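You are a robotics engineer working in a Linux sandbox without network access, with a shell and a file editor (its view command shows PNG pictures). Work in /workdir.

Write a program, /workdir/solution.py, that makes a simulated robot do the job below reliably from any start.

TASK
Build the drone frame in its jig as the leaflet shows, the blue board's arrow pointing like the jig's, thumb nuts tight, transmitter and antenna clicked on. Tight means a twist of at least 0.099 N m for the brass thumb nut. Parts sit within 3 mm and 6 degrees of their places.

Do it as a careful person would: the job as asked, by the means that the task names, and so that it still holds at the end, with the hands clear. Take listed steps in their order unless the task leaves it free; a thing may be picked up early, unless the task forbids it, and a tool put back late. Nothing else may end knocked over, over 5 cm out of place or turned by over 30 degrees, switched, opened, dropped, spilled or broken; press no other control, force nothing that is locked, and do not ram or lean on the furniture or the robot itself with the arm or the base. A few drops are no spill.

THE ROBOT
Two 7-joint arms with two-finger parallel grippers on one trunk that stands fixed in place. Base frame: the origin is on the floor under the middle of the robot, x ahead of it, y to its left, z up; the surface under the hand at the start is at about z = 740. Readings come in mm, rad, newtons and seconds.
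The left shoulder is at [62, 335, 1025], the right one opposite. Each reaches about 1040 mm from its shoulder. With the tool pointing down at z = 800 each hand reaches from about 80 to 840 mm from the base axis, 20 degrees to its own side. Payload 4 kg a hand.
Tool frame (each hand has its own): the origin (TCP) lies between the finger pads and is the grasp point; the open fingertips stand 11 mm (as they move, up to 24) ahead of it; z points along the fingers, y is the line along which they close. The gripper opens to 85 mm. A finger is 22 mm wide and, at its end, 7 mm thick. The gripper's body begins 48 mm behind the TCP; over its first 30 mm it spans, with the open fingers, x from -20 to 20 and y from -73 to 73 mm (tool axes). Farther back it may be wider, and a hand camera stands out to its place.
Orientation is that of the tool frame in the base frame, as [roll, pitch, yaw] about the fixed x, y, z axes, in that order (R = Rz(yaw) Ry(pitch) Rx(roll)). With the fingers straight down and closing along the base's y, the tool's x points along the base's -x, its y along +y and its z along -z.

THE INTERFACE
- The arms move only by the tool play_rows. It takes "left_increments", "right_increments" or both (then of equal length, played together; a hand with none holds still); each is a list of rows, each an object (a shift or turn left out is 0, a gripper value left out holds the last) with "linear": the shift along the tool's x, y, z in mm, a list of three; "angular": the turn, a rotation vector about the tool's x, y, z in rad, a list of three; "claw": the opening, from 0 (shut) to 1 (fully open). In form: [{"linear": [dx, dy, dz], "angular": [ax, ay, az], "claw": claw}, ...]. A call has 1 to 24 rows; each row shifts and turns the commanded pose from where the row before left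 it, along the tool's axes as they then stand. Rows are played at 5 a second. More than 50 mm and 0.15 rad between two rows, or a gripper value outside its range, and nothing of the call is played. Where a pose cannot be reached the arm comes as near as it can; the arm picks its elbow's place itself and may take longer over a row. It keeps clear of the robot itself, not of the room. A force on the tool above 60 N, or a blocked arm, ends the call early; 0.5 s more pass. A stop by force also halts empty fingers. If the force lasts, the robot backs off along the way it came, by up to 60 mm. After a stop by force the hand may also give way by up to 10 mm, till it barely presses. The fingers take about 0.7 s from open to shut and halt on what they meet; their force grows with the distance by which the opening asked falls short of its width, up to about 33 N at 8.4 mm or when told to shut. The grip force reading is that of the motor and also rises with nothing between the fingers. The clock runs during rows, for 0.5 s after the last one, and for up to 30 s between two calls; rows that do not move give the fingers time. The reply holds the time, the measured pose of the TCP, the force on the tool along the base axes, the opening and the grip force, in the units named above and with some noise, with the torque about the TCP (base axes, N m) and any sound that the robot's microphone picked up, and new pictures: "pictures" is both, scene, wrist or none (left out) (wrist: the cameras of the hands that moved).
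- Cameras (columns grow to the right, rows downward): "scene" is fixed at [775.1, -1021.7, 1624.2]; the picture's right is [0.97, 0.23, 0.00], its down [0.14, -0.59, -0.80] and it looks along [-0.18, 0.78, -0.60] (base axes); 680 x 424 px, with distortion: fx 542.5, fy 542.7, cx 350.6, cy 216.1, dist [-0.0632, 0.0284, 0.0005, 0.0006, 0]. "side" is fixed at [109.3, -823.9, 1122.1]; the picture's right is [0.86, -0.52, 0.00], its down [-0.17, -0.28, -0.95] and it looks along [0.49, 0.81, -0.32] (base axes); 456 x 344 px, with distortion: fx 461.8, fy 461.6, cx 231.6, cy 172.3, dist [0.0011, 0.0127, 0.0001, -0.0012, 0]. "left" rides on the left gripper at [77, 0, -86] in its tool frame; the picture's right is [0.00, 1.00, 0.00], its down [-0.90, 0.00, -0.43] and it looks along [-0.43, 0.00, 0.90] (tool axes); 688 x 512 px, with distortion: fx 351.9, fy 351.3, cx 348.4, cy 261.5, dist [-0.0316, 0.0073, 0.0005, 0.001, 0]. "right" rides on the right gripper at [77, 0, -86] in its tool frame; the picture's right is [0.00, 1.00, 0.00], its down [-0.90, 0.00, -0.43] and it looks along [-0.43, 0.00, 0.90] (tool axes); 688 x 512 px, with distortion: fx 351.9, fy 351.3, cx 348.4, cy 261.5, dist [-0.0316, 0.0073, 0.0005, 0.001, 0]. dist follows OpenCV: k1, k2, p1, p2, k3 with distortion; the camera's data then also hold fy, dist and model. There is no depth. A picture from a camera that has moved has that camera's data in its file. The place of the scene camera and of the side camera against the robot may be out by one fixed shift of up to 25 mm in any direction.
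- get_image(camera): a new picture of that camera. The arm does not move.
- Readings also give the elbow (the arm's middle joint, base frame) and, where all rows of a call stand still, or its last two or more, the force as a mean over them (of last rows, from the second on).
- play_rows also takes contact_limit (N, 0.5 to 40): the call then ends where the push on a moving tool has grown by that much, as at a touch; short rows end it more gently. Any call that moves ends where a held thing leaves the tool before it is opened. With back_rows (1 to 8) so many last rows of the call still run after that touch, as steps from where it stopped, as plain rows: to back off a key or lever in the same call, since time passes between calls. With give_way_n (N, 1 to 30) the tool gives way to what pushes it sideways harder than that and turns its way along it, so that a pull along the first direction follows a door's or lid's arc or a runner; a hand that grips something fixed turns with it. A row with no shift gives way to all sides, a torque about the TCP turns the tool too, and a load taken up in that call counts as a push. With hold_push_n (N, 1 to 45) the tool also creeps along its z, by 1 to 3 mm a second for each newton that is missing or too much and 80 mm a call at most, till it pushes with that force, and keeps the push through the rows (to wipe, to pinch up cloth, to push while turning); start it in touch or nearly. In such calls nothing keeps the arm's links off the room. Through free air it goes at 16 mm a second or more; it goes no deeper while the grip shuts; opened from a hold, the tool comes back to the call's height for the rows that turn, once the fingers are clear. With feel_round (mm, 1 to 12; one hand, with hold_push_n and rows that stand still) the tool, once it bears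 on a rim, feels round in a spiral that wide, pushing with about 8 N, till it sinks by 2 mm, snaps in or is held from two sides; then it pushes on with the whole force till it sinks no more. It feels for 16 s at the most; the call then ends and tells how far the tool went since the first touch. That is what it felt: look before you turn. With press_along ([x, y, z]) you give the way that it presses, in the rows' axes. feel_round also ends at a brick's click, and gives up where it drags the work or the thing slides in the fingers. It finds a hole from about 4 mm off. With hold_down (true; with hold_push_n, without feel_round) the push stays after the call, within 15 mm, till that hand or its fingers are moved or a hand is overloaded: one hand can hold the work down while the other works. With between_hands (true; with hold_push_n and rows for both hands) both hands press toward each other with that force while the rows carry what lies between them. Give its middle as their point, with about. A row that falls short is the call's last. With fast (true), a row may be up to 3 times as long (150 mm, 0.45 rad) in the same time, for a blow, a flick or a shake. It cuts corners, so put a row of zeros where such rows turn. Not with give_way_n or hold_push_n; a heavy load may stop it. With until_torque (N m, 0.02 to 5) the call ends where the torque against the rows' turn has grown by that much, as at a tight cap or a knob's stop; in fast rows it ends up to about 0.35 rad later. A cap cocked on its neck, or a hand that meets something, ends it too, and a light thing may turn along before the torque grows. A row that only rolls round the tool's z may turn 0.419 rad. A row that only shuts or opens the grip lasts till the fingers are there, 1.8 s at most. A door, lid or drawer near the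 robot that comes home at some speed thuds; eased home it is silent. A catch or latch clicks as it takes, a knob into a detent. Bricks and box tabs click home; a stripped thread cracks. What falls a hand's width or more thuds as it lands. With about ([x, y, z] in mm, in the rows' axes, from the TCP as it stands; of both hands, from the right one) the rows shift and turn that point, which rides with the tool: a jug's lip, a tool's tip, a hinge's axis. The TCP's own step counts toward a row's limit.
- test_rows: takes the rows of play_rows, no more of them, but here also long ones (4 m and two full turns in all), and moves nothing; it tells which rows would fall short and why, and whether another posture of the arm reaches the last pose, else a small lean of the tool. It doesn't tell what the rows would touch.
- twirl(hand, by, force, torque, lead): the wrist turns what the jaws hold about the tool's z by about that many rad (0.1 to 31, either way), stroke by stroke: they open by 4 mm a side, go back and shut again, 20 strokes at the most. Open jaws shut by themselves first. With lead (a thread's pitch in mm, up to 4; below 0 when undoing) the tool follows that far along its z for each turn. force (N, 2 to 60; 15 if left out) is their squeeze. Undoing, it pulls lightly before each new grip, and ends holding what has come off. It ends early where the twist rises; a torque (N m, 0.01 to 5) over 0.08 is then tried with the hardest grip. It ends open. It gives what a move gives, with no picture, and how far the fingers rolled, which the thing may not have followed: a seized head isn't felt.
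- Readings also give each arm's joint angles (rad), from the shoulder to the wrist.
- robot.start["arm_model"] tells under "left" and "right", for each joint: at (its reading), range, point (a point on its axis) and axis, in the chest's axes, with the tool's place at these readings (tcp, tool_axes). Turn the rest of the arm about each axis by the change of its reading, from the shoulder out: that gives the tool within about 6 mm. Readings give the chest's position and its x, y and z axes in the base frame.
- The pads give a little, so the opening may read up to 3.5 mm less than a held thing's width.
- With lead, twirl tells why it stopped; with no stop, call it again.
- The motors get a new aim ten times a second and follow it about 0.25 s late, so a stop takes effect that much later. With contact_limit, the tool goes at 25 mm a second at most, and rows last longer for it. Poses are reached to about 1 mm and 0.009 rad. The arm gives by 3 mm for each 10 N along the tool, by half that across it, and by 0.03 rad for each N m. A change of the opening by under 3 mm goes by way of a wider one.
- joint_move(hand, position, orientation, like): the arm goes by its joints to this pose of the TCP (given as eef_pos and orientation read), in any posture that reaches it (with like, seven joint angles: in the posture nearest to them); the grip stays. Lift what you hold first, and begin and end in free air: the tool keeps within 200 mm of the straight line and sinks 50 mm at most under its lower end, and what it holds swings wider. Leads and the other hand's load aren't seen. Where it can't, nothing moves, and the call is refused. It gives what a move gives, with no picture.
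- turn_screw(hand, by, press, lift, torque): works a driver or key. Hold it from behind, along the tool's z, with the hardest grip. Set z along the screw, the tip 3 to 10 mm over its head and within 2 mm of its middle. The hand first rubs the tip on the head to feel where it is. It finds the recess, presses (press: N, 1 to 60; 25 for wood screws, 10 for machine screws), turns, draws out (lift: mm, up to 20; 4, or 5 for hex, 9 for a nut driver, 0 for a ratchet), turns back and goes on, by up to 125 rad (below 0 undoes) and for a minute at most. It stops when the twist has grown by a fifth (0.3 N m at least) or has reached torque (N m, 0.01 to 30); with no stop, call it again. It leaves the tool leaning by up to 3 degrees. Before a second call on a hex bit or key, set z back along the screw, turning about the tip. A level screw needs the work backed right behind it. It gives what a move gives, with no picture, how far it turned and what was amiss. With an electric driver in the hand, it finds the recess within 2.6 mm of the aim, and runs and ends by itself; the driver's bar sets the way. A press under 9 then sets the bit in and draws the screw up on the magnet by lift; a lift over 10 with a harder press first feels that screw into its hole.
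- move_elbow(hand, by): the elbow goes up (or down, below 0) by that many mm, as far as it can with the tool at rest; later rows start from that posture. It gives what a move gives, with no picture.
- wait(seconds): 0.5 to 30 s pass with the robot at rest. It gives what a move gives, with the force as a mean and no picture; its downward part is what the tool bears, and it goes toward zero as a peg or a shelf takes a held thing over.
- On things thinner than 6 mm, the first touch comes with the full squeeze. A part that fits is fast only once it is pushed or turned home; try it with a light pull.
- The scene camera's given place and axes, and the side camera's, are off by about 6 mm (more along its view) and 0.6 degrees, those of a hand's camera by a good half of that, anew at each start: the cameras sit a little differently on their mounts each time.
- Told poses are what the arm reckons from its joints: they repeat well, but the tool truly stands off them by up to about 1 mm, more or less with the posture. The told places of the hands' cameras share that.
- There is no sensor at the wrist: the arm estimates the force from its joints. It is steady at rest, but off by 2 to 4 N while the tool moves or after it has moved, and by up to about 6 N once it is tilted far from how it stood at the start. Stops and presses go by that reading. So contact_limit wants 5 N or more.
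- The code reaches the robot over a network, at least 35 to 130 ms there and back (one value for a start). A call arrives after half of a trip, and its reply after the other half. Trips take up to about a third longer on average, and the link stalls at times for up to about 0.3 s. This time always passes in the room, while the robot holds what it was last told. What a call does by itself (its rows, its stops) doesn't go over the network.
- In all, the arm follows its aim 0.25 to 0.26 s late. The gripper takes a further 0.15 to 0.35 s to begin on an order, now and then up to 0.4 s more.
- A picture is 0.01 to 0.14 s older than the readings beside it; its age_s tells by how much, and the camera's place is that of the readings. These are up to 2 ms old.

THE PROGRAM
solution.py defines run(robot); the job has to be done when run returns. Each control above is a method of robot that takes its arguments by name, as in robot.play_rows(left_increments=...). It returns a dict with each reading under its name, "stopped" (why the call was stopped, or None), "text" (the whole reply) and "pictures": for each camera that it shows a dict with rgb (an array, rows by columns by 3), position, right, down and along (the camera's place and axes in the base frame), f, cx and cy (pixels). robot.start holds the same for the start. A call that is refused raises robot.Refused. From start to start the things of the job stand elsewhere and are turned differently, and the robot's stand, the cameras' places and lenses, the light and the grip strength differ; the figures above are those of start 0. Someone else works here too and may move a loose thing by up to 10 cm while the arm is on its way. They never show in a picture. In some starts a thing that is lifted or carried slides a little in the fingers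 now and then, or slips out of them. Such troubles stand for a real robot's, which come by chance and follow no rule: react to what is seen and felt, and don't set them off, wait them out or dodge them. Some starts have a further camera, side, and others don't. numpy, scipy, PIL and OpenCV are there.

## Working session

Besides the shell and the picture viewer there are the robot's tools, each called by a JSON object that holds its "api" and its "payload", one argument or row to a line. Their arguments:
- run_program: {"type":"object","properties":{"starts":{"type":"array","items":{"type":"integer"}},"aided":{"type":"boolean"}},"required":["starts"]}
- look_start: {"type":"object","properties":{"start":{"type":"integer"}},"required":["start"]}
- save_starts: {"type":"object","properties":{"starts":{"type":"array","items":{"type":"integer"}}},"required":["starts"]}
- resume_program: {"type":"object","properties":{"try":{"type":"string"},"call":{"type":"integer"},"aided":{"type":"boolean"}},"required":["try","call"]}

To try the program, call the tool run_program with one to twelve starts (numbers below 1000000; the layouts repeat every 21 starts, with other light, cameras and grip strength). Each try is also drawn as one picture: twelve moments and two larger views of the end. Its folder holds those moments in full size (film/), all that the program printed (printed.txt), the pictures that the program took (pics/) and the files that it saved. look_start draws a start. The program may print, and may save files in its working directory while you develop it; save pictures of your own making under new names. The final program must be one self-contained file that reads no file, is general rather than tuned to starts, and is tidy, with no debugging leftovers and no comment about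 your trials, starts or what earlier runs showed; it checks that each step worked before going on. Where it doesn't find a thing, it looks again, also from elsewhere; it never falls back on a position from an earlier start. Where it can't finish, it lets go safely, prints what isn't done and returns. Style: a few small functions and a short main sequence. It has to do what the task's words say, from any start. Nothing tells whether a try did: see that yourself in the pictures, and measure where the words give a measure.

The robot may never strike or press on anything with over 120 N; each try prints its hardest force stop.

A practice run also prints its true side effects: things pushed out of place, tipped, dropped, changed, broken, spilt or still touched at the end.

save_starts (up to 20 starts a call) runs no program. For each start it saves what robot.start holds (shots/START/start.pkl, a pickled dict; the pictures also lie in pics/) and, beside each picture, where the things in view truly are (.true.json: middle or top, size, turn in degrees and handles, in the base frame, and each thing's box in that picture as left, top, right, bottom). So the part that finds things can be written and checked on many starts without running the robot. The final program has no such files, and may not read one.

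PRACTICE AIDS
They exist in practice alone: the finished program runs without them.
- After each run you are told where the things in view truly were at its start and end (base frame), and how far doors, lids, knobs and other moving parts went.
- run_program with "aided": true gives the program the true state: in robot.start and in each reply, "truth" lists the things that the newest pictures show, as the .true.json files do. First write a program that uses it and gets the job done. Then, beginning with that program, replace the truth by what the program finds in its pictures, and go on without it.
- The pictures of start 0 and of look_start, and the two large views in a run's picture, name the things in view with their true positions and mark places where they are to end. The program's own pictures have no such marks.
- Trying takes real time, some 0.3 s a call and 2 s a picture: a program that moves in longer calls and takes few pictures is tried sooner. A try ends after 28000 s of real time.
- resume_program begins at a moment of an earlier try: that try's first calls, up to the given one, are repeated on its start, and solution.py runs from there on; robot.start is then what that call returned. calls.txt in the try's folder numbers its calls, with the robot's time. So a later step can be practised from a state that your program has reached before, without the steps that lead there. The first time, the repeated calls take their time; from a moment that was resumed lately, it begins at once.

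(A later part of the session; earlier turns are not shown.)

```bash
cd /workdir; cat src/c_vision.py src/d_finding.py
```

```text
# ---------------------------------------------------------------- measuring

class Guess:
    """A pose, with what was known of it before the newest pictures."""

    def __init__(self, place, shift, spin):
        self.expect(shift, spin, place)

    def expect(self, shift, spin, place=None, axes=np.eye(3)):
        """Takes the pose as known to within that shift along, and that spin about, the given axes."""
        self.pose = self.expected = self.pose if place is None else place
        self.doubt = np.kron(np.eye(2), axes) * np.r_[np.ones(3) * shift, np.ones(3) * spin]


class Thing(Guess):
    """A thing of some kind. Once it is built in, its seat is its pose in the jig."""

    def __init__(self, kind, place, shift=10.0, spin=0.2):
        super().__init__(place, shift, spin)
        self.kind, self.shape, self.seat = kind, SHAPES[kind], None

    @property
    def middle(self):
        return apply(self.pose, self.shape.middle)

    @property
    def skin(self):
        return apply(self.pose, self.shape.skin)

    def near(self, things, room=40):
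        middle, room = self.middle, room + self.shape.radius
        return [other for other in things if other is not self and norm(other.middle - middle) < other.shape.radius + room]


def camera_pose(picture):
    axes = np.transpose([picture[name] for name in ("right", "down", "along")])
    return pose(picture["position"], Rotation.from_matrix(axes).as_rotvec())


HUES = {"orange": (18, 11, 0.62), "brass": (45, 11, 0.42), "red": (356, 12, 0.55), "purple": (277, 22, 0.3),
        "blue": (220, 18, 0.48), "teal": (170, 20, 0.3), "wood": (29, 10, 0.25), "orange metal": (18, 11, 0.55)}
PAINTS = [*HUES, "black", "metal", "grey", "white", "hole", "edge", "faint"]


def paint_maps(rgb, lab):
    """Takes colours in which the table is (1, 1, 1)."""
    def over(values, limit, width):
        return np.clip((values - limit) / width + 0.5, 0, 1)

    hue, saturation, value = cv2.split(cv2.cvtColor(rgb, cv2.COLOR_RGB2HSV))
    maps = [over(-np.abs((hue - middle + 180) % 360 - 180), -half, 6) * over(saturation, least, 0.16)
            * over(value, 0.22, 0.1) for middle, half, least in HUES.values()]
    plain, filled = over(-saturation, -0.3, 0.16), cv2.morphologyEx(value, cv2.MORPH_CLOSE, np.ones((13, 13)))
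    slope = np.hypot(*(norm(cv2.Sobel(lab, cv2.CV_32F, *order)) for order in ((1, 0), (0, 1))))
    fine, coarse = (cv2.GaussianBlur(lab[..., 0], (0, 0), blur) for blur in (0.7, 2.5))
    contrast = np.sqrt(cv2.GaussianBlur((fine - coarse) ** 2, (0, 0), 2))
    maps += [over(-value, -0.58, 0.3) * over(-saturation * value, -0.14, 0.1), plain, plain * over(value, 0.55, 0.3),
             plain * over(value, 1.05, 0.5), over(1 - value / (filled + 0.01), 0.15, 0.3),
             cv2.GaussianBlur(over(slope, 20, 24), (0, 0), 1.2), over(contrast, 1.2, 1.6)]
    return np.uint8(100 * np.stack(maps, -1))


class View:
    """A hand camera's picture without its distortion."""

    def __init__(self, hand, picture):
        self.hand, self.fingers = hand, gripper(round(hand.gap), False)
        self.tool = camera_pose(picture) @ inverse(hand.mount)
        self.tool[:3, 3] = hand.tool[:3, 3]
        self.error = Guess(pose(), 0.05, 0.0003)
        self.focal, self.centre = np.array([picture["f"], picture["fy"]]), np.array([picture["cx"], picture["cy"]])
        lens = np.r_[np.c_[np.diag(self.focal), self.centre], [Z]]
        self.size = np.array(picture["rgb"].shape[1::-1])
        grid = cv2.initUndistortRectifyMap(lens, np.array(picture["dist"], float), None, lens, self.size, cv2.CV_32FC1)
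        self.rgb = cv2.remap(picture["rgb"], *grid, cv2.INTER_CUBIC)
        self.lab = cv2.GaussianBlur(cv2.cvtColor(self.rgb / np.float32(255), cv2.COLOR_RGB2Lab), (0, 0), 0.6)

    @cached_property
    def paints(self):
        """How much each pixel looks like each paint, from 0 to 100; the fingers' own pixels tell nothing."""
        maps = paint_maps(cv2.GaussianBlur(self.rgb / np.float32(self.hand.grey), (0, 0), 0.7), self.lab)
        coarse = np.stack(np.meshgrid(*(np.arange(1.5, side, 4) for side in self.size)), -1)
        back = inverse(self.tool)
        covered = hidden(self.fingers.solids, apply(back, self.spot(coarse.reshape(-1, 2), 0)),
                         apply(back, self.camera[:3, 3]))
        covered = cv2.dilate(np.uint8(covered).reshape(coarse.shape[:2]), np.ones((3, 3)))
        covered[[0, -1]] = covered[:, [0, -1]] = 1
        maps[cv2.resize(covered, self.size, interpolation=cv2.INTER_NEAREST) > 0] = 25
        return maps

    def paint_at(self, points, paint):
        pixels = (self.pixels(points) + 0.5).astype(int)
        index = np.ravel_multi_index((pixels[..., 1], pixels[..., 0]), self.size[::-1], "clip")
        return self.paints.take(index * len(PAINTS) + PAINTS.index(paint)) / 100

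    @property
    def camera(self):
        return self.tool @ self.hand.mount @ self.hand.mounting.pose @ self.error.pose

    def pixels(self, points):
        camera = self.camera
        local = camera[:3, :3].T @ (points.reshape(-1, 3).T - camera[:3, 3:])
        pixels = local[:2] / np.maximum(local[2], 1) * self.focal[:, None] + self.centre[:, None]
        return pixels.T.reshape(*points.shape[:-1], 2)

    def spot(self, pixels, height):
        """Where the rays through these pixels reach that height."""
        eye, pixels = self.camera[:3, 3], np.atleast_2d(pixels)
        rays = apply(self.camera, np.c_[(pixels - self.centre) / self.focal, np.ones(len(pixels))]) - eye
        return eye + rays * (height - eye[2]) / np.minimum(rays[:, 2:], -1e-3)

    def sees(self, points, things=()):
        eye = self.camera[:3, 3]
        seen, rays = (np.abs(self.pixels(points) - self.size / 2) < self.size / 2 - 8).all(1), unit(points - eye)
        for place, shape in [(self.tool, self.fingers)] + [(thing.pose, thing.shape) for thing in things]:
            middle = apply(place, shape.middle) - eye
            near = seen & ((rays @ middle) ** 2 > middle @ middle - shape.radius ** 2)
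            if near.any():
                back = inverse(place)
                seen[near] = ~hidden(shape.solids, apply(back, points[near]), apply(back, eye))
        return seen

    def edges(self, thing, others, reach):
        """The thing's visible edge points and, across each, the offset and clearness of the nearest edge seen."""
        rows = thing.shape.edges(apply(inverse(thing.pose), self.camera[:3, 3]))
        rows = rows[rows[:, 9] > 0]
        rows = rows[self.sees(apply(thing.pose, rows[:, :3] + 0.15 * rows[:, 6:9]), [thing, *others])]
        points = apply(thing.pose, rows[:, :3])
        pixels = self.pixels(points)
        along = unit(self.pixels(apply(thing.pose, rows[:, :3] + 0.1 * rows[:, 3:6])) - pixels)
        across = along[:, ::-1] * (1, -1)
        steps = np.arange(-reach - 1.5, reach + 1.6, 0.5)
        lines = pixels[:, None] + steps[:, None] * across[:, None]
        profile = sum(sample(self.lab, lines + k * along[:, None]) for k in (-1, 0, 1)) / 3
        slope = norm(profile[:, 2:] - profile[:, :-2])
        before, here, after, steps = slope[:, :-2], slope[:, 1:-1], slope[:, 2:], steps[2:-2]
        merit = (here >= before) * (here > after) * np.sqrt(here) * np.exp(-1.4 * (steps / reach) ** 2)
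        best = np.arange(len(rows)), merit.argmax(1)
        bend = np.minimum(before[best] - 2 * here[best] + after[best], -1e-6)
        offset = steps[best[1]] + np.clip((before[best] - after[best]) / bend, -1, 1) / 4
        return points, across, rows[:, 9], offset, (merit[best] > 0) * np.clip(here[best] / 4 - 0.2, 0, 1)

    def levers(self, points, across):
        """How the points move across their edges in the picture when they move in the room."""
        camera = self.camera
        local = apply(inverse(camera), points)
        flat = across * self.focal / local[:, 2:]
        return np.c_[flat, -(flat * local[:, :2]).sum(1) / local[:, 2]] @ camera[:3, :3].T


def sample(image, pixels):
    if not pixels.size:
        return np.zeros(pixels.shape[:2] + image.shape[2:])
    return cv2.remap(image, pixels.astype(np.float32, order="C"), None, cv2.INTER_CUBIC, borderMode=cv2.BORDER_REPLICATE)


def fit(body, views, others=(), reaches=(8, 5, 3, 2, 2)):
    """Moves a body of things as one, and the cameras as far as they are in doubt, until its edges lie on those seen."""
    guesses = [body[0], *(view.error for view in views), *dict.fromkeys(view.hand.mounting for view in views)]
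    slots = dict(zip(guesses, np.arange(6 * len(guesses)).reshape(-1, 6)))
    neighbours = {thing: thing.near(others) for thing in body}
    trust = block_diag(*(np.linalg.inv(guess.doubt @ guess.doubt.T) for guess in guesses))
    for reach in reaches:
        normal, pull = trust.copy(), trust @ np.concatenate([difference(g.expected, g.pose) for g in guesses])
        for view, thing in product(views, body):
            points, across, weight, offset, clearness = view.edges(thing, neighbours[thing], reach)
            levers, camera = view.levers(points, across), view.camera
            by_camera = -np.c_[levers @ camera[:3, :3], np.cross(points - camera[:3, 3], levers) @ camera[:3, :3]]
            rows = np.c_[levers, np.cross(points - body[0].pose[:3, 3], levers), by_camera, by_camera]
            weight = weight * clearness / (1 + (4 * offset / reach) ** 2)
            index = np.r_[slots[body[0]], slots[view.error], slots[view.hand.mounting]]
            normal[np.ix_(index, index)] += rows.T @ (rows * weight[:, None])
            pull[index] += rows.T @ (weight * offset)
        step, back = np.linalg.solve(normal, pull), inverse(body[0].pose)
        for guess in guesses:
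            guess.pose = nudged(guess.pose, step[slots[guess]])
        for thing in body[1:]:
            thing.pose = body[0].pose @ back @ thing.pose


def agreement(thing, views, others=()):
    """The share of the thing's visible edges that the pictures bear out."""
    found = [view.edges(thing, thing.near(others), 4)[2:] for view in views]
    weight, offset, clearness = np.hstack(found)
    return (weight * np.minimum(2 * clearness, 1) * np.exp(-offset ** 2 / 1.5)).sum() / (thing.shape.sharp * weight.sum() + 5)


# ---------------------------------------------------------------- finding

def table_colour(views):
    colours = np.vstack([view.rgb[:300:6, ::6].reshape(-1, 3) for view in views]).astype(float)
    plain = (np.ptp(colours, axis=1) < 0.3 * colours.max(1)) & (colours.max(1) > 0.6 * np.median(colours))
    return np.median(colours[plain], axis=0)


def table_edge(views, side):
    """How far to that side the table reaches."""
    for y in range(300, 700, 10):
        strip = np.array([(x, side * y, TABLE) for x in range(330, 1000, 10)])
        if (np.max([view.paint_at(strip, "grey") for view in views], 0) > 0.6).mean() < 0.1:
            break
    return y


# For each kind: the paint that gives it away, and the least and greatest half width of a patch of it.
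MARKS = {"jig": ("orange", 7, 17), "spacer": ("purple", 2.5, 9), "top plate": ("teal", 4, 24), "red board": ("red", 9, 30),
         "blue board": ("blue", 2.5, 24), "antenna": ("red", 4, 13), "nut": ("brass", 3, 12),
         "camera": ("orange", 3, 14), "orange arm": ("orange", 8, 20), "silver arm": ("orange", 1.2, 16),
         "middle plate": ("brass", 0.8, 4.5), "transmitter": ("brass", 0.8, 5), "bottom plate": ("black", 11, 45)}
STRAPS = ("black", 3, 9)


def seeds(kind, mark, view, known):
    """Spots where a thing of this kind may show the mark, but for those that belong to a known thing."""
    (paint, thinnest, thickest), eye = mark, view.camera[:3, 3]
    mask = cv2.morphologyEx(np.uint8(view.paints[..., PAINTS.index(paint)] > 35), cv2.MORPH_CLOSE, np.ones((7, 7)))
    depth = cv2.distanceTransform(mask, cv2.DIST_L2, 3)
    smooth = cv2.GaussianBlur(depth, (0, 0), 2)
    rows, columns = np.nonzero((smooth == cv2.dilate(smooth, np.ones((17, 17)))) & (depth > 0))
    spots = view.spot(np.c_[columns, rows], TABLE + 4 + SHAPES[kind].patches[paint][:, 2].mean())
    widths = depth[rows, columns] * apply(inverse(view.camera), spots)[:, 2] / view.focal[0]
    on_table = (spots[:, 0] > 200) & (spots[:, 0] < 1080) & (np.abs(spots[:, 1]) < view.hand.edge + 10)
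    spots = spots[(widths > thinnest) & (widths < thickest) & on_table]
    covers = [thing for thing in known if thing.kind not in ("jig", "top plate") and thing.seat is None]
    theirs = np.vstack([-1e4 * X] + [apply(thing.pose, thing.shape.patches.get(paint, np.zeros((0, 3)))) for thing in known])
    return [(paint, eye, spot) for spot in spots[view.sees(spots, covers)]
            if norm(np.cross(theirs - eye, unit(spot - eye))).min() > 4]


def resemblance(shape, places, views, paints=None):
    """For each pose, how well the pictures show the shape's paints and edges there."""
    shares = []
    for paint in paints or shape.patches:
        points = shape.patches[paint] @ places[:, :3, :3].transpose(0, 2, 1) + places[:, None, :3, 3]
        shares += [np.mean([view.paint_at(points, paint).mean(1) for view in views], 0)] * (1 + (paint == "edge"))
    return np.exp(np.log(np.add(shares, 0.05)).mean(0))


def shaken(shape, places, spread):
    count = len(places)
    size = spread * RANDOM.uniform(0.2, 1.3, (count, 1)) * np.where(RANDOM.random((count, 1)) < 0.5, 1, (1, 1, 0, 0, 0, 1))
    step = RANDOM.normal(size=(count, 6)) * size
    out = places.copy()
    out[:, :3, :3] = Rotation.from_rotvec(step[:, 3:] / shape.radius).as_matrix() @ places[:, :3, :3]
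    out[:, :3, 3] += step[:, :3] + (places[:, :3, :3] - out[:, :3, :3]) @ shape.middle
    return out


def lowest(shape, places):
    return places[..., 2, 3] + (places[..., 2, :3] @ shape.skin[::3].T).min(-1)


def search(shape, seed, floors, leans, views, trials):
    """For each lean, the pose that fits the pictures best of those with the seed's paint on its ray; the best first."""
    (paint, eye, spot), count, brood = seed, trials * len(leans), 20
    angles = np.c_[RANDOM.uniform(-np.pi, np.pi, count), np.repeat(leans, trials), RANDOM.uniform(-np.pi, np.pi, count)]
    toppled = min(leans) > 0.7
    if toppled and shape.radius > 60:
        angles[:, 0] = np.pi * (angles[:, 0] > 0) + RANDOM.normal(0, 0.25, count)
    places = np.tile(pose(), (count, 1, 1))
    places[:, :3, :3] = Rotation.from_euler("zxz", angles).as_matrix()
    heights = TABLE + RANDOM.choice(floors, count) - lowest(shape, places)
    marks = np.einsum("nij,nj->ni", places[:, :3, :3], RANDOM.choice(shape.patches[paint], count))
    places[:, :3, 3] = eye + np.outer(heights + marks[:, 2] - eye[2], spot - eye) / (spot - eye)[2] - marks
    for size in np.geomspace(2 + shape.radius / 8, 0.7, 14):
        scores = resemblance(shape, places, views, (paint, "edge") * toppled) * (lowest(shape, places) > TABLE - 5)
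        scores = (scores * (places[:, 2, 2] + 12) / 13).reshape(len(leans), -1)
        best = places.reshape(len(leans), -1, 4, 4)[np.arange(len(leans)), scores.argmax(1)]
        if scores.max() < 0.3 - size / 100:
            return []
        places = shaken(shape, np.repeat(best, brood, 0), size)
        places[::brood] = best
    return [best[k] for k in np.argsort(-scores.max(1)) if scores[k].max() > max(0.34, 0.9 * scores.max())]


def showing(thing, paint, views, others):
    """How much the pictures show the paint at each visible point where the thing has it."""
    points, covers = apply(thing.pose, thing.shape.patches[paint]), [thing, *thing.near(others)]
    return np.concatenate([view.paint_at(points[view.sees(points, covers)], paint) for view in views])


def likeness(thing, views, others=()):
    """From 0 to 1: how well the pictures show this thing at its pose, as far as nothing hides it."""
    shares = [np.r_[showing(thing, paint, views, others), 0, 1].mean() for paint in thing.shape.patches]
    return agreement(thing, views, others) * np.exp(np.log(shares).mean())


def absent(thing, view, others):
    """Tells whether the thing's telling paint and its edges are missing where the picture should show them."""
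    seen = showing(thing, MARKS[thing.kind][0], [view], others)
    return len(seen) > 14 and seen.mean() < 0.06 and agreement(thing, [view], others) < 0.15


def refit(thing, views, others=()):
    """Fits a thing from its expected pose, and from the likeliest of many within its doubt. Tells its likeness."""
    starts, results = [thing.expected], []
    for best in np.zeros((2, 6)):
        for size, count in ((1, 200), (0.5, 80), (0.25, 60)):
            steps = np.r_[[best], best + size * RANDOM.normal(size=(count, 6))]
            places = np.array([nudged(thing.expected, thing.doubt @ step) for step in steps])
            best = steps[np.argmax(resemblance(thing.shape, places, views) - norm(steps) / 100)]
        starts.append(nudged(thing.expected, thing.doubt @ best))
    for thing.pose in starts:
        fit([thing], views, others, (7, 5, 3, 2, 2))
        strain = norm(np.linalg.solve(thing.doubt, difference(thing.pose, thing.expected)))
        results.append((likeness(thing, views, others) - strain / 100, thing.pose))
    score, thing.pose = max(results, key=lambda result: result[0])
    fit([thing], views, others, (3, 2))
    return score


def oriented(thing, views, others=()):
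    """Of the poses that look nearly alike, the one that fits best; in doubt, the right way up."""
    flips = [turn(Z * np.pi * k / 2) for k in np.arange(4 / WAYS.get(thing.kind, 1))] + [thing.shape.flip]
    rivals = [Thing(thing.kind, thing.pose @ flip, 8, 3 / thing.shape.radius) for flip in flips]
    doubt = 0.05 if thing.kind in (*ARMS, "nut", "antenna") else 1
    return max(rivals, key=lambda rival: likeness(rival, views, others) - doubt * (tilt(rival.pose) > 2))


def candidates(kind, seed, views, known, thorough):
    """Things that may be at a seed, with their scores. A thorough search also tries them toppled in every way."""
    shape, spot = SHAPES[kind], seed[2]
    views = sorted((view for view in views if view.sees(spot[None])[0]),
                   key=lambda view: norm(view.camera[:3, 3] - spot) + 200 * (view.hand.shoulder[1] * spot[1] < 0))[:4]
    floors = [0, 0, 9, 11, BED, *{thing.seat[2, 3] + thing.shape.solids[0, 6] for thing in known
                                  if thing.seat is not None and norm(thing.middle - spot) < thing.shape.radius + 50}]
    leans = [0, 0, 0, 0, 0.1, 0.25] + ([0.8, 1.57] if shape.radius < 38 else [0.2, 0.3])
    places = search(shape, seed, floors, leans, views[:3], 125)[:1]
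    for leans in ([0, 0.1, 0.2, 0.3, 0.4, 0.5, 0.65], [0.8, 1.2, 1.57, 1.57, 1.57, 2, 2.4, 2.4, 3]) * thorough:
        places += search(shape, seed, floors, leans, views[:3], 400)[:2]
    for place in places:
        thing = oriented(Thing(kind, place), views[:3], known)
        fit([thing], views, known, (8, 6, 4, 3, 2, 2))
        yield scored(thing, views, known)


def scored(thing, views, known):
    """The thing the right way round, after its score: less if it is toppled or seen only once, none for the other kind of arm."""
    thing = oriented(thing, views[:3], known)
    score = likeness(thing, views, known)
    if thing.kind in ARMS:
        bell = showing(Thing("orange arm", thing.pose), "orange metal", views, known)
        score *= ((bell - 0.4).sum() > 0) == (thing.kind == "orange arm")
    trace("candidate", thing, score, len(views))
    return score * (max(thing.pose[2, 2], 0) + 6) / 7 * (1 if len(views) > 1 else 0.7), thing


def detect(kind, count, views, known, hints=()):
    """Up to so many things of this kind besides the known things. Hints are poses to try first, and to search round."""
    found = []
    for thing in (Thing(kind, place, 2, 1.5 / SHAPES[kind].radius) for place in hints):
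        if near := [view for view in views if view.sees(thing.middle[None])[0]][-4:]:
            refit(thing, near, known)
            found.append(scored(thing, near, known))
    paint, thinnest, _ = MARKS[kind]
    for mark in [MARKS[kind]] + ([(paint, thinnest / 3, thinnest)] + [STRAPS] * (kind in ARMS)) * bool(hints):
        queue, tried = [seed for view in views for seed in seeds(kind, mark, view, known)], []
        for seed in sorted(queue, key=lambda seed: sum(norm(seed[2] - hint[:3, 3]) for hint in hints[:1])):
            sure = distinct([thing for score, thing in found if score > 0.55 - 0.1 * bool(hints and tried)], known)
            if len(sure) < count and clearance(seed[2][None], sure)[0] > min(SHAPES[kind].radius / 5, 7) \
                    and all(norm(seed[2] - spot) > 3 + 2 * mark[1] for spot in tried):
                tried.append(seed[2])
                found += candidates(kind, seed, views, known, bool(hints) and len(tried) < 9)
    return distinct([thing for score, thing in sorted(found, key=lambda pair: -pair[0]) if score > 0.25], known)[:count]


def distinct(things, known):
    """Those of the things that rest on something and don't stick in a known or an earlier one."""
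    kept = []
    for thing in things:
        skin = thing.skin
        room, height = clearance(skin, [*known, *kept]), skin[:, 2].min() - TABLE
        if height > -8 and (height < 45 or room.min() < 5) and (room < -0.7).mean() < 0.4 \
                and all(norm(thing.middle - other.middle) > 0.6 * thing.shape.radius
                        for other in [*known, *kept] if abs(other.shape.radius - thing.shape.radius) < 1):
            kept.append(thing)
    return kept


def find_leaflet(jig, views):
    places = np.array([jig.pose @ pose((x, y, 0), Z * yaw) @ turn(X * np.pi / 3)
                       for x, y, yaw in product(range(-200, 201, 7), range(125, 260, 5), np.linspace(-0.14, 0.14, 9))])
    views = [view for view in views if view.sees(apply(jig.pose, [(0, 230, 60)]))[0]]
    return Thing("leaflet", places[resemblance(SHAPES["leaflet"], places, views).argmax()])


def clearance(points, things):
    """Each point's distance from the nearest of the things."""
    return np.min([np.full(len(points), 99.0)] + [distance(thing.shape.solids, apply(inverse(thing.pose), points))
                   for thing in things if norm(points - thing.middle).min() < thing.shape.radius + 30], axis=0)
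```

```bash
cd /workdir; cat src/e_hand.py src/f_bench.py
```

```text
# ---------------------------------------------------------------- moving

DOWN = turn(X * np.pi)
CRUISE = TABLE + 130
UPPER_ARM, FOREARM, WRIST, REACH = 420.8, 314.4, 309.5, 724.0
POSTURE = [0, 0.5, 0, 1.5, 0, 1.1, 0]


def upright(position, yaw, lean=(0, 0, 0)):
    """A tool pose with the fingers down and the camera on the side that yaw points to, then leaned."""
    return pose(position, lean) @ turn(Z * yaw) @ DOWN


def attitude(tool):
    """The position, yaw and lean that make this tool pose."""
    lean = swing(-Z, tool[:3, 2])
    level = turn(-lean) @ tool
    return np.r_[tool[:3, 3], np.arctan2(level[1, 0], level[0, 0]), lean]


def raised(frame, by):
    return pose(Z * by) @ frame


class Hand:
    """One arm. Its aim is the pose it was last told, tool the pose it reads, hold the held part's pose in the tool."""

    def __init__(self, robot, side):
        self.robot, self.side, self.heard = robot, side, ""
        self.held = self.hold = self.source = None
        self.note(robot.start)
        model = robot.start["arm_model"][side]
        self.shoulder = np.add(robot.start["chest position"], model["point"][1])
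        self.sense = np.sign(model["axis"][6][2])
        self.aim, self.claw, self.fence, self.stuck = self.tool, 1.0, 720.0, False
        self.mount = inverse(self.tool) @ camera_pose(robot.start["pictures"][side])
        self.mounting = Guess(pose(), 1e-4, 1e-6)
        self.rest = upright((500, 1.5 * self.shoulder[1], TABLE + 200), 0)

    def note(self, reply):
        position, angles, self.gap, self.force, self.joints = (np.array(reply[f"{self.side}_{name}"])[()] for name in (
            "eef_pos", "orientation", "finger_gap", "wrist_force", "joint angles"))
        self.tool = pose(position, Rotation.from_euler("xyz", angles).as_rotvec())
        self.reply, self.heard = reply, self.heard + str(reply.get("heard", ""))
        if self.held:
            self.held.pose = self.tool @ self.hold

    def order(self, control, **arguments):
        try:
            self.note(getattr(self.robot, control)(**arguments))
        except self.robot.Refused as refusal:
            self.aim = self.tool
            raise Failed(f"{control} was refused: {refusal}") from None

    def call(self, control, **arguments):
        self.order(control, hand=self.side, **arguments)
        trace("play", self, control, arguments)
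        self.aim, self.claw = self.tool, min(self.gap / 85, 1.0) if control == "twirl" else self.claw

    def play(self, poses, **options):
        """Goes through the poses, one a row. Tells whether nothing stopped it."""
        for first in range(0, len(poses), 24):
            rows = []
            for goal in poses[first:first + 24]:
                step, self.aim = difference(inverse(self.aim) @ goal, pose()), goal
                rows.append({"linear": step[:3].round(4).tolist(), "angular": step[3:].round(6).tolist(),
                             "claw": self.claw})
            self.order("play_rows", **{f"{self.side}_increments": rows}, **options)
            trace("play", self, len(rows), options)
            if self.held and (self.gap < 85 * self.claw + 0.8 or "left the tool" in str(self.reply["stopped"])):
                part, self.held, self.aim = self.held, None, self.tool
                raise Failed(f"the {part.kind} slipped out of the fingers")
            if self.reply["stopped"] or norm(difference(self.aim, self.tool) * (1, 1, 1, 200, 200, 200)) > 15:
                self.aim, self.stuck = self.tool, not self.reply["stopped"] and not options
                return False
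        return True

    def line(self, goal, stride=45.0):
        step = difference(goal, self.aim)
        count = int(max(norm(step[:3]) / stride, norm(step[3:]) / 0.14)) + 1
        return [nudged(self.aim, step * (k + 1) / count) for k in range(count)]

    def move(self, goal, within=None):
        """Goes straight to the goal through free air; if asked, corrects until it is that near."""
        for _ in range(8 if within else 1):
            if not self.play(self.line(goal)):
                raise Failed(f"the {self.side} arm was stopped")
            self.aim = nudged(self.aim, difference(self.tool, self.aim) * np.repeat((0.55, 0.2), 3))
            if norm(difference(goal, self.tool)[:2]) < (within or 0):
                break

    def lower(self, by, limit=6, stride=2.0):
        """Goes down by so much, or until it touches. Tells how far it fell short."""
        goal, bottom = raised(self.aim, -by), self.tool[2, 3] - by
        self.play(self.line(goal, max(stride, abs(by) / 22)) + [goal], contact_limit=limit)
        return self.tool[2, 3] - bottom

    def feel_in(self, push, width):
        """Rubs the held part round on what it rests on, until it sinks."""
        self.play([self.aim] * 2, hold_push_n=push, feel_round=width, press_along=(-self.aim[2, :3]).tolist())
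        self.aim = self.tool

    def azimuth(self, point):
        return np.arctan2(point[1] - self.shoulder[1], point[0] - self.shoulder[0])

    def wrist(self, tools):
        return tools[..., :3, 3] - WRIST * tools[..., :3, 2] - self.shoulder

    def strain(self, tools):
        """How awkward these tool poses are for the arm with its elbow up; 99 or more where it cannot take them."""
        wrist, (x, y, z) = self.wrist(tools), np.moveaxis(tools[..., :3, :3], -1, 0)
        reach, side = norm(wrist), unit(np.cross(Z, wrist))
        along = np.clip((reach ** 2 + FOREARM ** 2 - UPPER_ARM ** 2) / (2 * reach * FOREARM), -1, 1)[..., None]
        forearm = along * unit(wrist) + np.sqrt(1 - along ** 2) * np.cross(side, unit(wrist))
        hinge = unit(np.cross(forearm, z))
        lean, twist, flex = angle(-Z, z), angle(side, hinge), angle(forearm, z)
        roll = np.maximum(angle(hinge, -y), np.abs(np.arctan2((x * side).sum(-1), -(y * side).sum(-1))))
        cramped = np.maximum(380 - norm(wrist[..., :2]), 0) / 100 + np.maximum(0.5 - flex, 0) / 0.3
        return (1.3 * lean ** 2 + twist ** 2 / 2 + (roll / 2.8) ** 4 + (1 + lean) * cramped ** 2
                + 99 * ((reach > REACH) | (reach < 245) | (lean > 1.1) | (roll > 2.7) | (twist > 1.7) | (flex > 1.95)))

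    def drawn_in(self, tool):
        """The pose, pulled toward the shoulder if it is out of reach."""
        wrist = self.wrist(tool)
        return pose(-unit(wrist * (1, 1, 0)) * max(norm(wrist) - REACH - 4, 0)) @ tool

    def travel(self, goal):
        """Goes up, over and down to the goal, this side of the fence, turning the way that the wrist can."""
        self.straighten()
        start, end = attitude(self.aim), attitude(goal)
        roll = self.sense * self.joints[6] - self.azimuth(end) + self.azimuth(start)
        end[3] = start[3] + wrapped(roll + end[3] - start[3]) - roll
        stops = np.array([start] * 3 + [end] * 3)
        stops[1:5, 2] = max(start[2], end[2])
        if norm(end[:2] - start[:2]) > 12 or norm(end[3:] - start[3:]) > 0.12:
            hang = self.tool[2, 3] - self.held.skin[:, 2].min() if self.held else 0
            stops[1:5, 2] = max(stops[1, 2], CRUISE, CRUISE + hang - 38)
            stops[2:4, 0] = np.minimum(stops[2:4, 0], self.fence)
        poses = []
        for a, b in zip(stops, stops[1:]):
            spin = abs(b[3] - a[3]) + norm(b[4:] - a[4:])
            count = int(np.ceil(max(norm(b[:3] - a[:3]) / (28 if self.held else 45), spin / 0.145)))
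            poses += [self.drawn_in(upright(p[:3], p[3], p[4:])) for p in np.linspace(a, b, count + 1)[1:]]
        if not self.play(poses):
            raise Failed(f"the {self.side} arm does not get there")
        self.aim = nudged(self.aim, difference(self.tool, self.aim) * np.repeat((0.7, 0.4), 3))

    def straighten(self):
        """Lifts an elbow that has drifted; an arm that is wound up or at its limits takes its resting posture."""
        if abs(self.joints[2]) > 0.75:
            with suppress(Failed):
                self.call("move_elbow", by=150)
        if self.stuck or not self.held and (np.abs(self.joints[:5:2]).max() > 2.1 or self.joints[5] < 0):
            clear = pose((min(self.fence - self.aim[0, 3], 0), 0, max(CRUISE + 100 - self.aim[2, 3], 0))) @ self.aim
            self.play(self.line(raised(self.aim, 40)))
            self.play(self.line(self.drawn_in(clear)))
            self.stuck = False
            self.call("joint_move", position=(self.rest[:3, 3] + 40 * Z).tolist(), orientation=[np.pi, 0, 0], like=POSTURE)

    def retreat(self):
        """Loosens the fingers and rises."""
        if self.claw * 85 < self.gap - 1 or self.gap < 4:
            self.open(self.gap + 9)
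        if self.aim[2, 3] < CRUISE - 1:
            self.play(self.line(self.drawn_in(raised(self.aim, CRUISE - self.aim[2, 3]))))

    def park(self):
        if norm(difference(self.rest, self.tool)) > 30:
            self.travel(self.rest)

    def open(self, gap, wait=True):
        self.claw, self.held = float(np.clip(gap / 85, 0, 1)), None
        self.play([self.aim] * 2 * wait)

    def look(self):
        self.play([self.aim])
        picture = self.robot.get_image(camera=self.side)["pictures"][self.side]
        trace("picture", self, picture)
        return View(self, picture)

    def look_at(self, point, away, yaw=0.0):
        """Takes a picture of a point from that far, leaning outward as much as the reach demands."""
        for lean in np.arange(0, 1, 0.1):
            tool = upright((0, 0, 0), yaw, lean * unit(np.cross(point - self.shoulder, Z)))
            tool = pose(point - apply(tool, self.mount[:3, 3] + away * unit(Z - 0.2 * X))) @ tool
            if norm(self.wrist(tool)) < REACH - 30 and tool[0, 3] < self.fence + 0.5 * (tool[2, 3] - CRUISE - 40):
                break
        self.travel(raised(tool, max(CRUISE - tool[2, 3], 0)))
        return self.look()


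# ---------------------------------------------------------------- the bench

def seat_at(x, y, z, yaw=0.0):
    return pose((x, y, BED + z), Z * yaw)


def arm_seat(corner):
    return seat_at(*corner * STUD, 3, np.arctan2(*(corner * (np.cos(0.8727), np.sin(0.8727)))[::-1]))


# The leaflet's steps: each part and its seat in the jig, whose arrow is its x axis.
STEPS = [("bottom plate", seat_at(0, 0, 0)),
         *(("orange arm", arm_seat(corner)) for corner in CORNERS if corner[0] > 0),
         *(("silver arm", arm_seat(corner)) for corner in CORNERS if corner[0] < 0),
         ("middle plate", seat_at(0, 0, 8)), ("transmitter", seat_at(-66, 0, 10)),
         ("red board", seat_at(0, 0, 11)), ("blue board", seat_at(0, 0, 17.2)),
         *(("spacer", seat_at(*corner * STUD, 10)) for corner in CORNERS),
         ("camera", seat_at(STUD[0], 0, 10)), ("top plate", seat_at(0, 0, 40)),
         *(("nut", seat_at(*corner * STUD, 42)) for corner in CORNERS), ("antenna", seat_at(-71, 0, 20))]

SURVEY = [(420, 470), (640, 470), (870, 470), (870, 280), (640, 280), (870, 95), (640, 95), (400, 95), (420, 280)]


class Bench:
    """The two hands, and where everything is. A part is built in, loose, or astray: to be looked for."""

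    def __init__(self, robot):
        self.hands = [Hand(robot, side) for side in ("left", "right")]
        self.fixed, self.built, self.loose, self.astray = [], [], [], []
        self.jig, self.views, self.tried = None, [], []

    @property
    def things(self):
        return self.fixed + self.built + self.loose

    @property
    def frame(self):
        """The pose that the seats go by: the jig's, give or take the bottom plate's play in it."""
        return self.built[0].pose @ inverse(self.built[0].seat) if self.built else self.jig.pose

    @property
    def todo(self):
        return [(kind, seat) for kind, seat in STEPS
                if not any(part.kind == kind and np.allclose(part.seat[:, 3], seat[:, 3]) for part in self.built)]

    def file(self, part, group, seat=None):
        for parts in (self.built, self.loose, self.astray):
            parts[:] = [other for other in parts if other is not part] + [part] * (parts is group)
        part.seat = seat

    def seat_of(self, part, above=2.2, awry=0.065):
        """The open seat in which the part sits, at most that far above it and that much awry, if there is one."""
        ways = [way for kind, seat in self.todo if kind == part.kind for way in ways_round(kind, seat)]
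        for way, off in sorted(((way, difference(part.pose, self.frame @ way)) for way in ways), key=lambda pair: abs(pair[1][5])):
            if norm(off[:2]) < 2.3 and -3 < off[2] < above and norm(off[3:] * (1, 1, WAYS.get(part.kind) != 16)) < awry:
                return way
        return None

    def missing(self, kind):
        return sum(step == kind for step, _ in STEPS) - sum(thing.kind == kind for thing in self.things)

    def use(self, hand):
        for other in self.hands:
            if other is not hand:
                other.park()
        return hand

    def survey(self, hand):
        self.use(hand).open(85, wait=False)
        views = [hand.look_at(np.array([x, y * np.sign(hand.shoulder[1]), TABLE]) + RANDOM.uniform(-15, 15, 3), 335)
                 for x, y in SURVEY]
        for view in views:
            view.error.expect(0.5, 0.0015)
        self.views = [view for view in self.views if view.hand is not hand] + views
        return views

    def get_ready(self):
        """Finds the jig, calibrates each hand's camera on it, and finds the leaflet and the parts."""
        for hand in self.hands:
            views = self.survey(hand)
            hand.grey = table_colour(views)
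            hand.edge = table_edge(views, np.sign(hand.shoulder[1]))
            self.jig = self.jig or next(iter(detect("jig", 1, views, []) or detect("jig", 1, self.survey(hand), [])), None)
            if not self.jig:
                raise Failed("the jig is not found")
            self.calibrate(hand, views)
        self.home, self.fixed = self.jig.pose, [self.jig, find_leaflet(self.jig, self.views)]
        for hand in self.hands:
            hand.fence = self.fixed[1].pose[0, 3] - 45
        for kind in list(MARKS)[1:]:
            self.take_stock(kind, self.views)
        trace("found", self.things)

    def calibrate(self, hand, views):
        """The jig, seen from all round, tells how the camera is turned on its mount; the finger pads tell where it sits."""
        point = self.jig.middle + 50 * unit((hand.shoulder - self.jig.middle) * (1, 1, 0))
        views = [view for view in views if view.sees(self.jig.middle[None])[0]]
        for yaw, away in ((-2, 250), (0, 230), (2, 250)):
            views.append(hand.look_at(point, away, hand.azimuth(point) + yaw))
            views[-1].error.expect(0.7, 0.001)
        level = pose((*self.jig.pose[:2, 3], TABLE), Z * np.arctan2(*self.jig.pose[1::-1, 0]))
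        self.jig.expect((10, 10, 0.5), (0.002, 0.002, 0.1), level)
        hand.mounting.expect((3, 3, 6), 0.006)
        fit([self.jig], views, (), (20, 20, 14, 14, 10, 8, 5, 3, 2, 2))
        trace("calibrated", self.jig, difference(hand.mounting.pose, pose()), agreement(self.jig, views))
        view, pads = views[-1], Thing("finger pads", views[-1].tool, 1e-4, 1e-6)
        view.fingers, view.error = pads.shape, Guess(pose(), 1e-4, 1e-6)
        hand.mounting.expect(2, 1e-6)
        fit([pads], [view], (), (8, 6, 4, 3, 2, 2))
        trace("pads", difference(hand.mounting.pose, hand.mounting.expected))
        hand.mounting.expect(1e-4, 1e-6)

    def take_stock(self, kind, views, hints=()):
        """Adds those missing parts of this kind that the pictures show."""
        found = detect(kind, self.missing(kind), views, self.things, hints)
        for part in found:
            seat = None if kind in FASTENED else self.seat_of(part)
            self.file(part, self.loose if seat is None else self.built, seat)
        return found

    def find(self, kind, hints=()):
        """Looks over the whole table for a part of this kind."""
        for hand in sorted(self.hands, key=lambda hand: sum(norm(hand.shoulder - hint[:3, 3]) for hint in hints)) * 2:
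            if self.take_stock(kind, self.survey(hand), hints):
                return
        raise Lost(f"a {kind} is not to be found")

    def find_again(self, part):
        """Looks round the spot where a part last was, and then everywhere."""
        spot = np.r_[part.middle[:2], TABLE]
        hand = self.use(min(self.hands, key=lambda hand: norm(hand.shoulder - spot)))
        hand.open(85, wait=False)
        views = [hand.look_at(spot + (100, 0, 0) + (*corner * (45, 60), 0), 280) for corner in CORNERS]
        for view in views:
            view.error.expect(0.2, 0.0007)
        hints = [part.pose] + [self.frame @ seat for kind, seat in self.todo if kind == part.kind == self.todo[0][0]]
        if not self.take_stock(part.kind, views, hints) and self.missing(part.kind):
            self.find(part.kind, hints)
        trace("again", [thing for thing in self.built[-1:] + self.loose[-1:] if thing.kind == part.kind][::-1])
        self.astray.remove(part)

    def measure(self, view):
        """Locates the jig and what is built in it, as this picture has them."""
        self.jig.expect((3, 3, 1), (0.004, 0.004, 0.01), self.home)
        for body, reaches in (([self.jig], (14, 9, 5, 3, 2)), ([p for p in self.built if "arm" not in p.kind], (5, 3, 2, 2))):
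            for part in self.built:
                part.expect((0.7, 0.7, 0.1), (0.001, 0.001, 0.01), self.jig.pose @ part.seat)
            if body:
                fit(body, [view], self.things, reaches)
        trace("measured", self.jig, difference(self.frame, self.jig.pose))
        for part in self.built[1:]:
            if part.kind not in FASTENED and absent(part, view, self.things):
                self.file(part, self.astray)
                raise Failed(f"a {part.kind} has left its seat")

    def clutter(self, points):
        """How many of the lower points no picture shows with bare table, or flat wood, behind them."""
        views = sorted(self.views, key=lambda view: norm(view.camera[:3, 3] - points[0]))[:6]
        points = points[points[:, 2] < TABLE + 95]
        flat = [view.paint_at(points, "grey") + view.paint_at(points, "wood") * (points[:, 2] > TABLE + 12) for view in views]
        return (np.max(flat, 0) < 0.55).sum()
```

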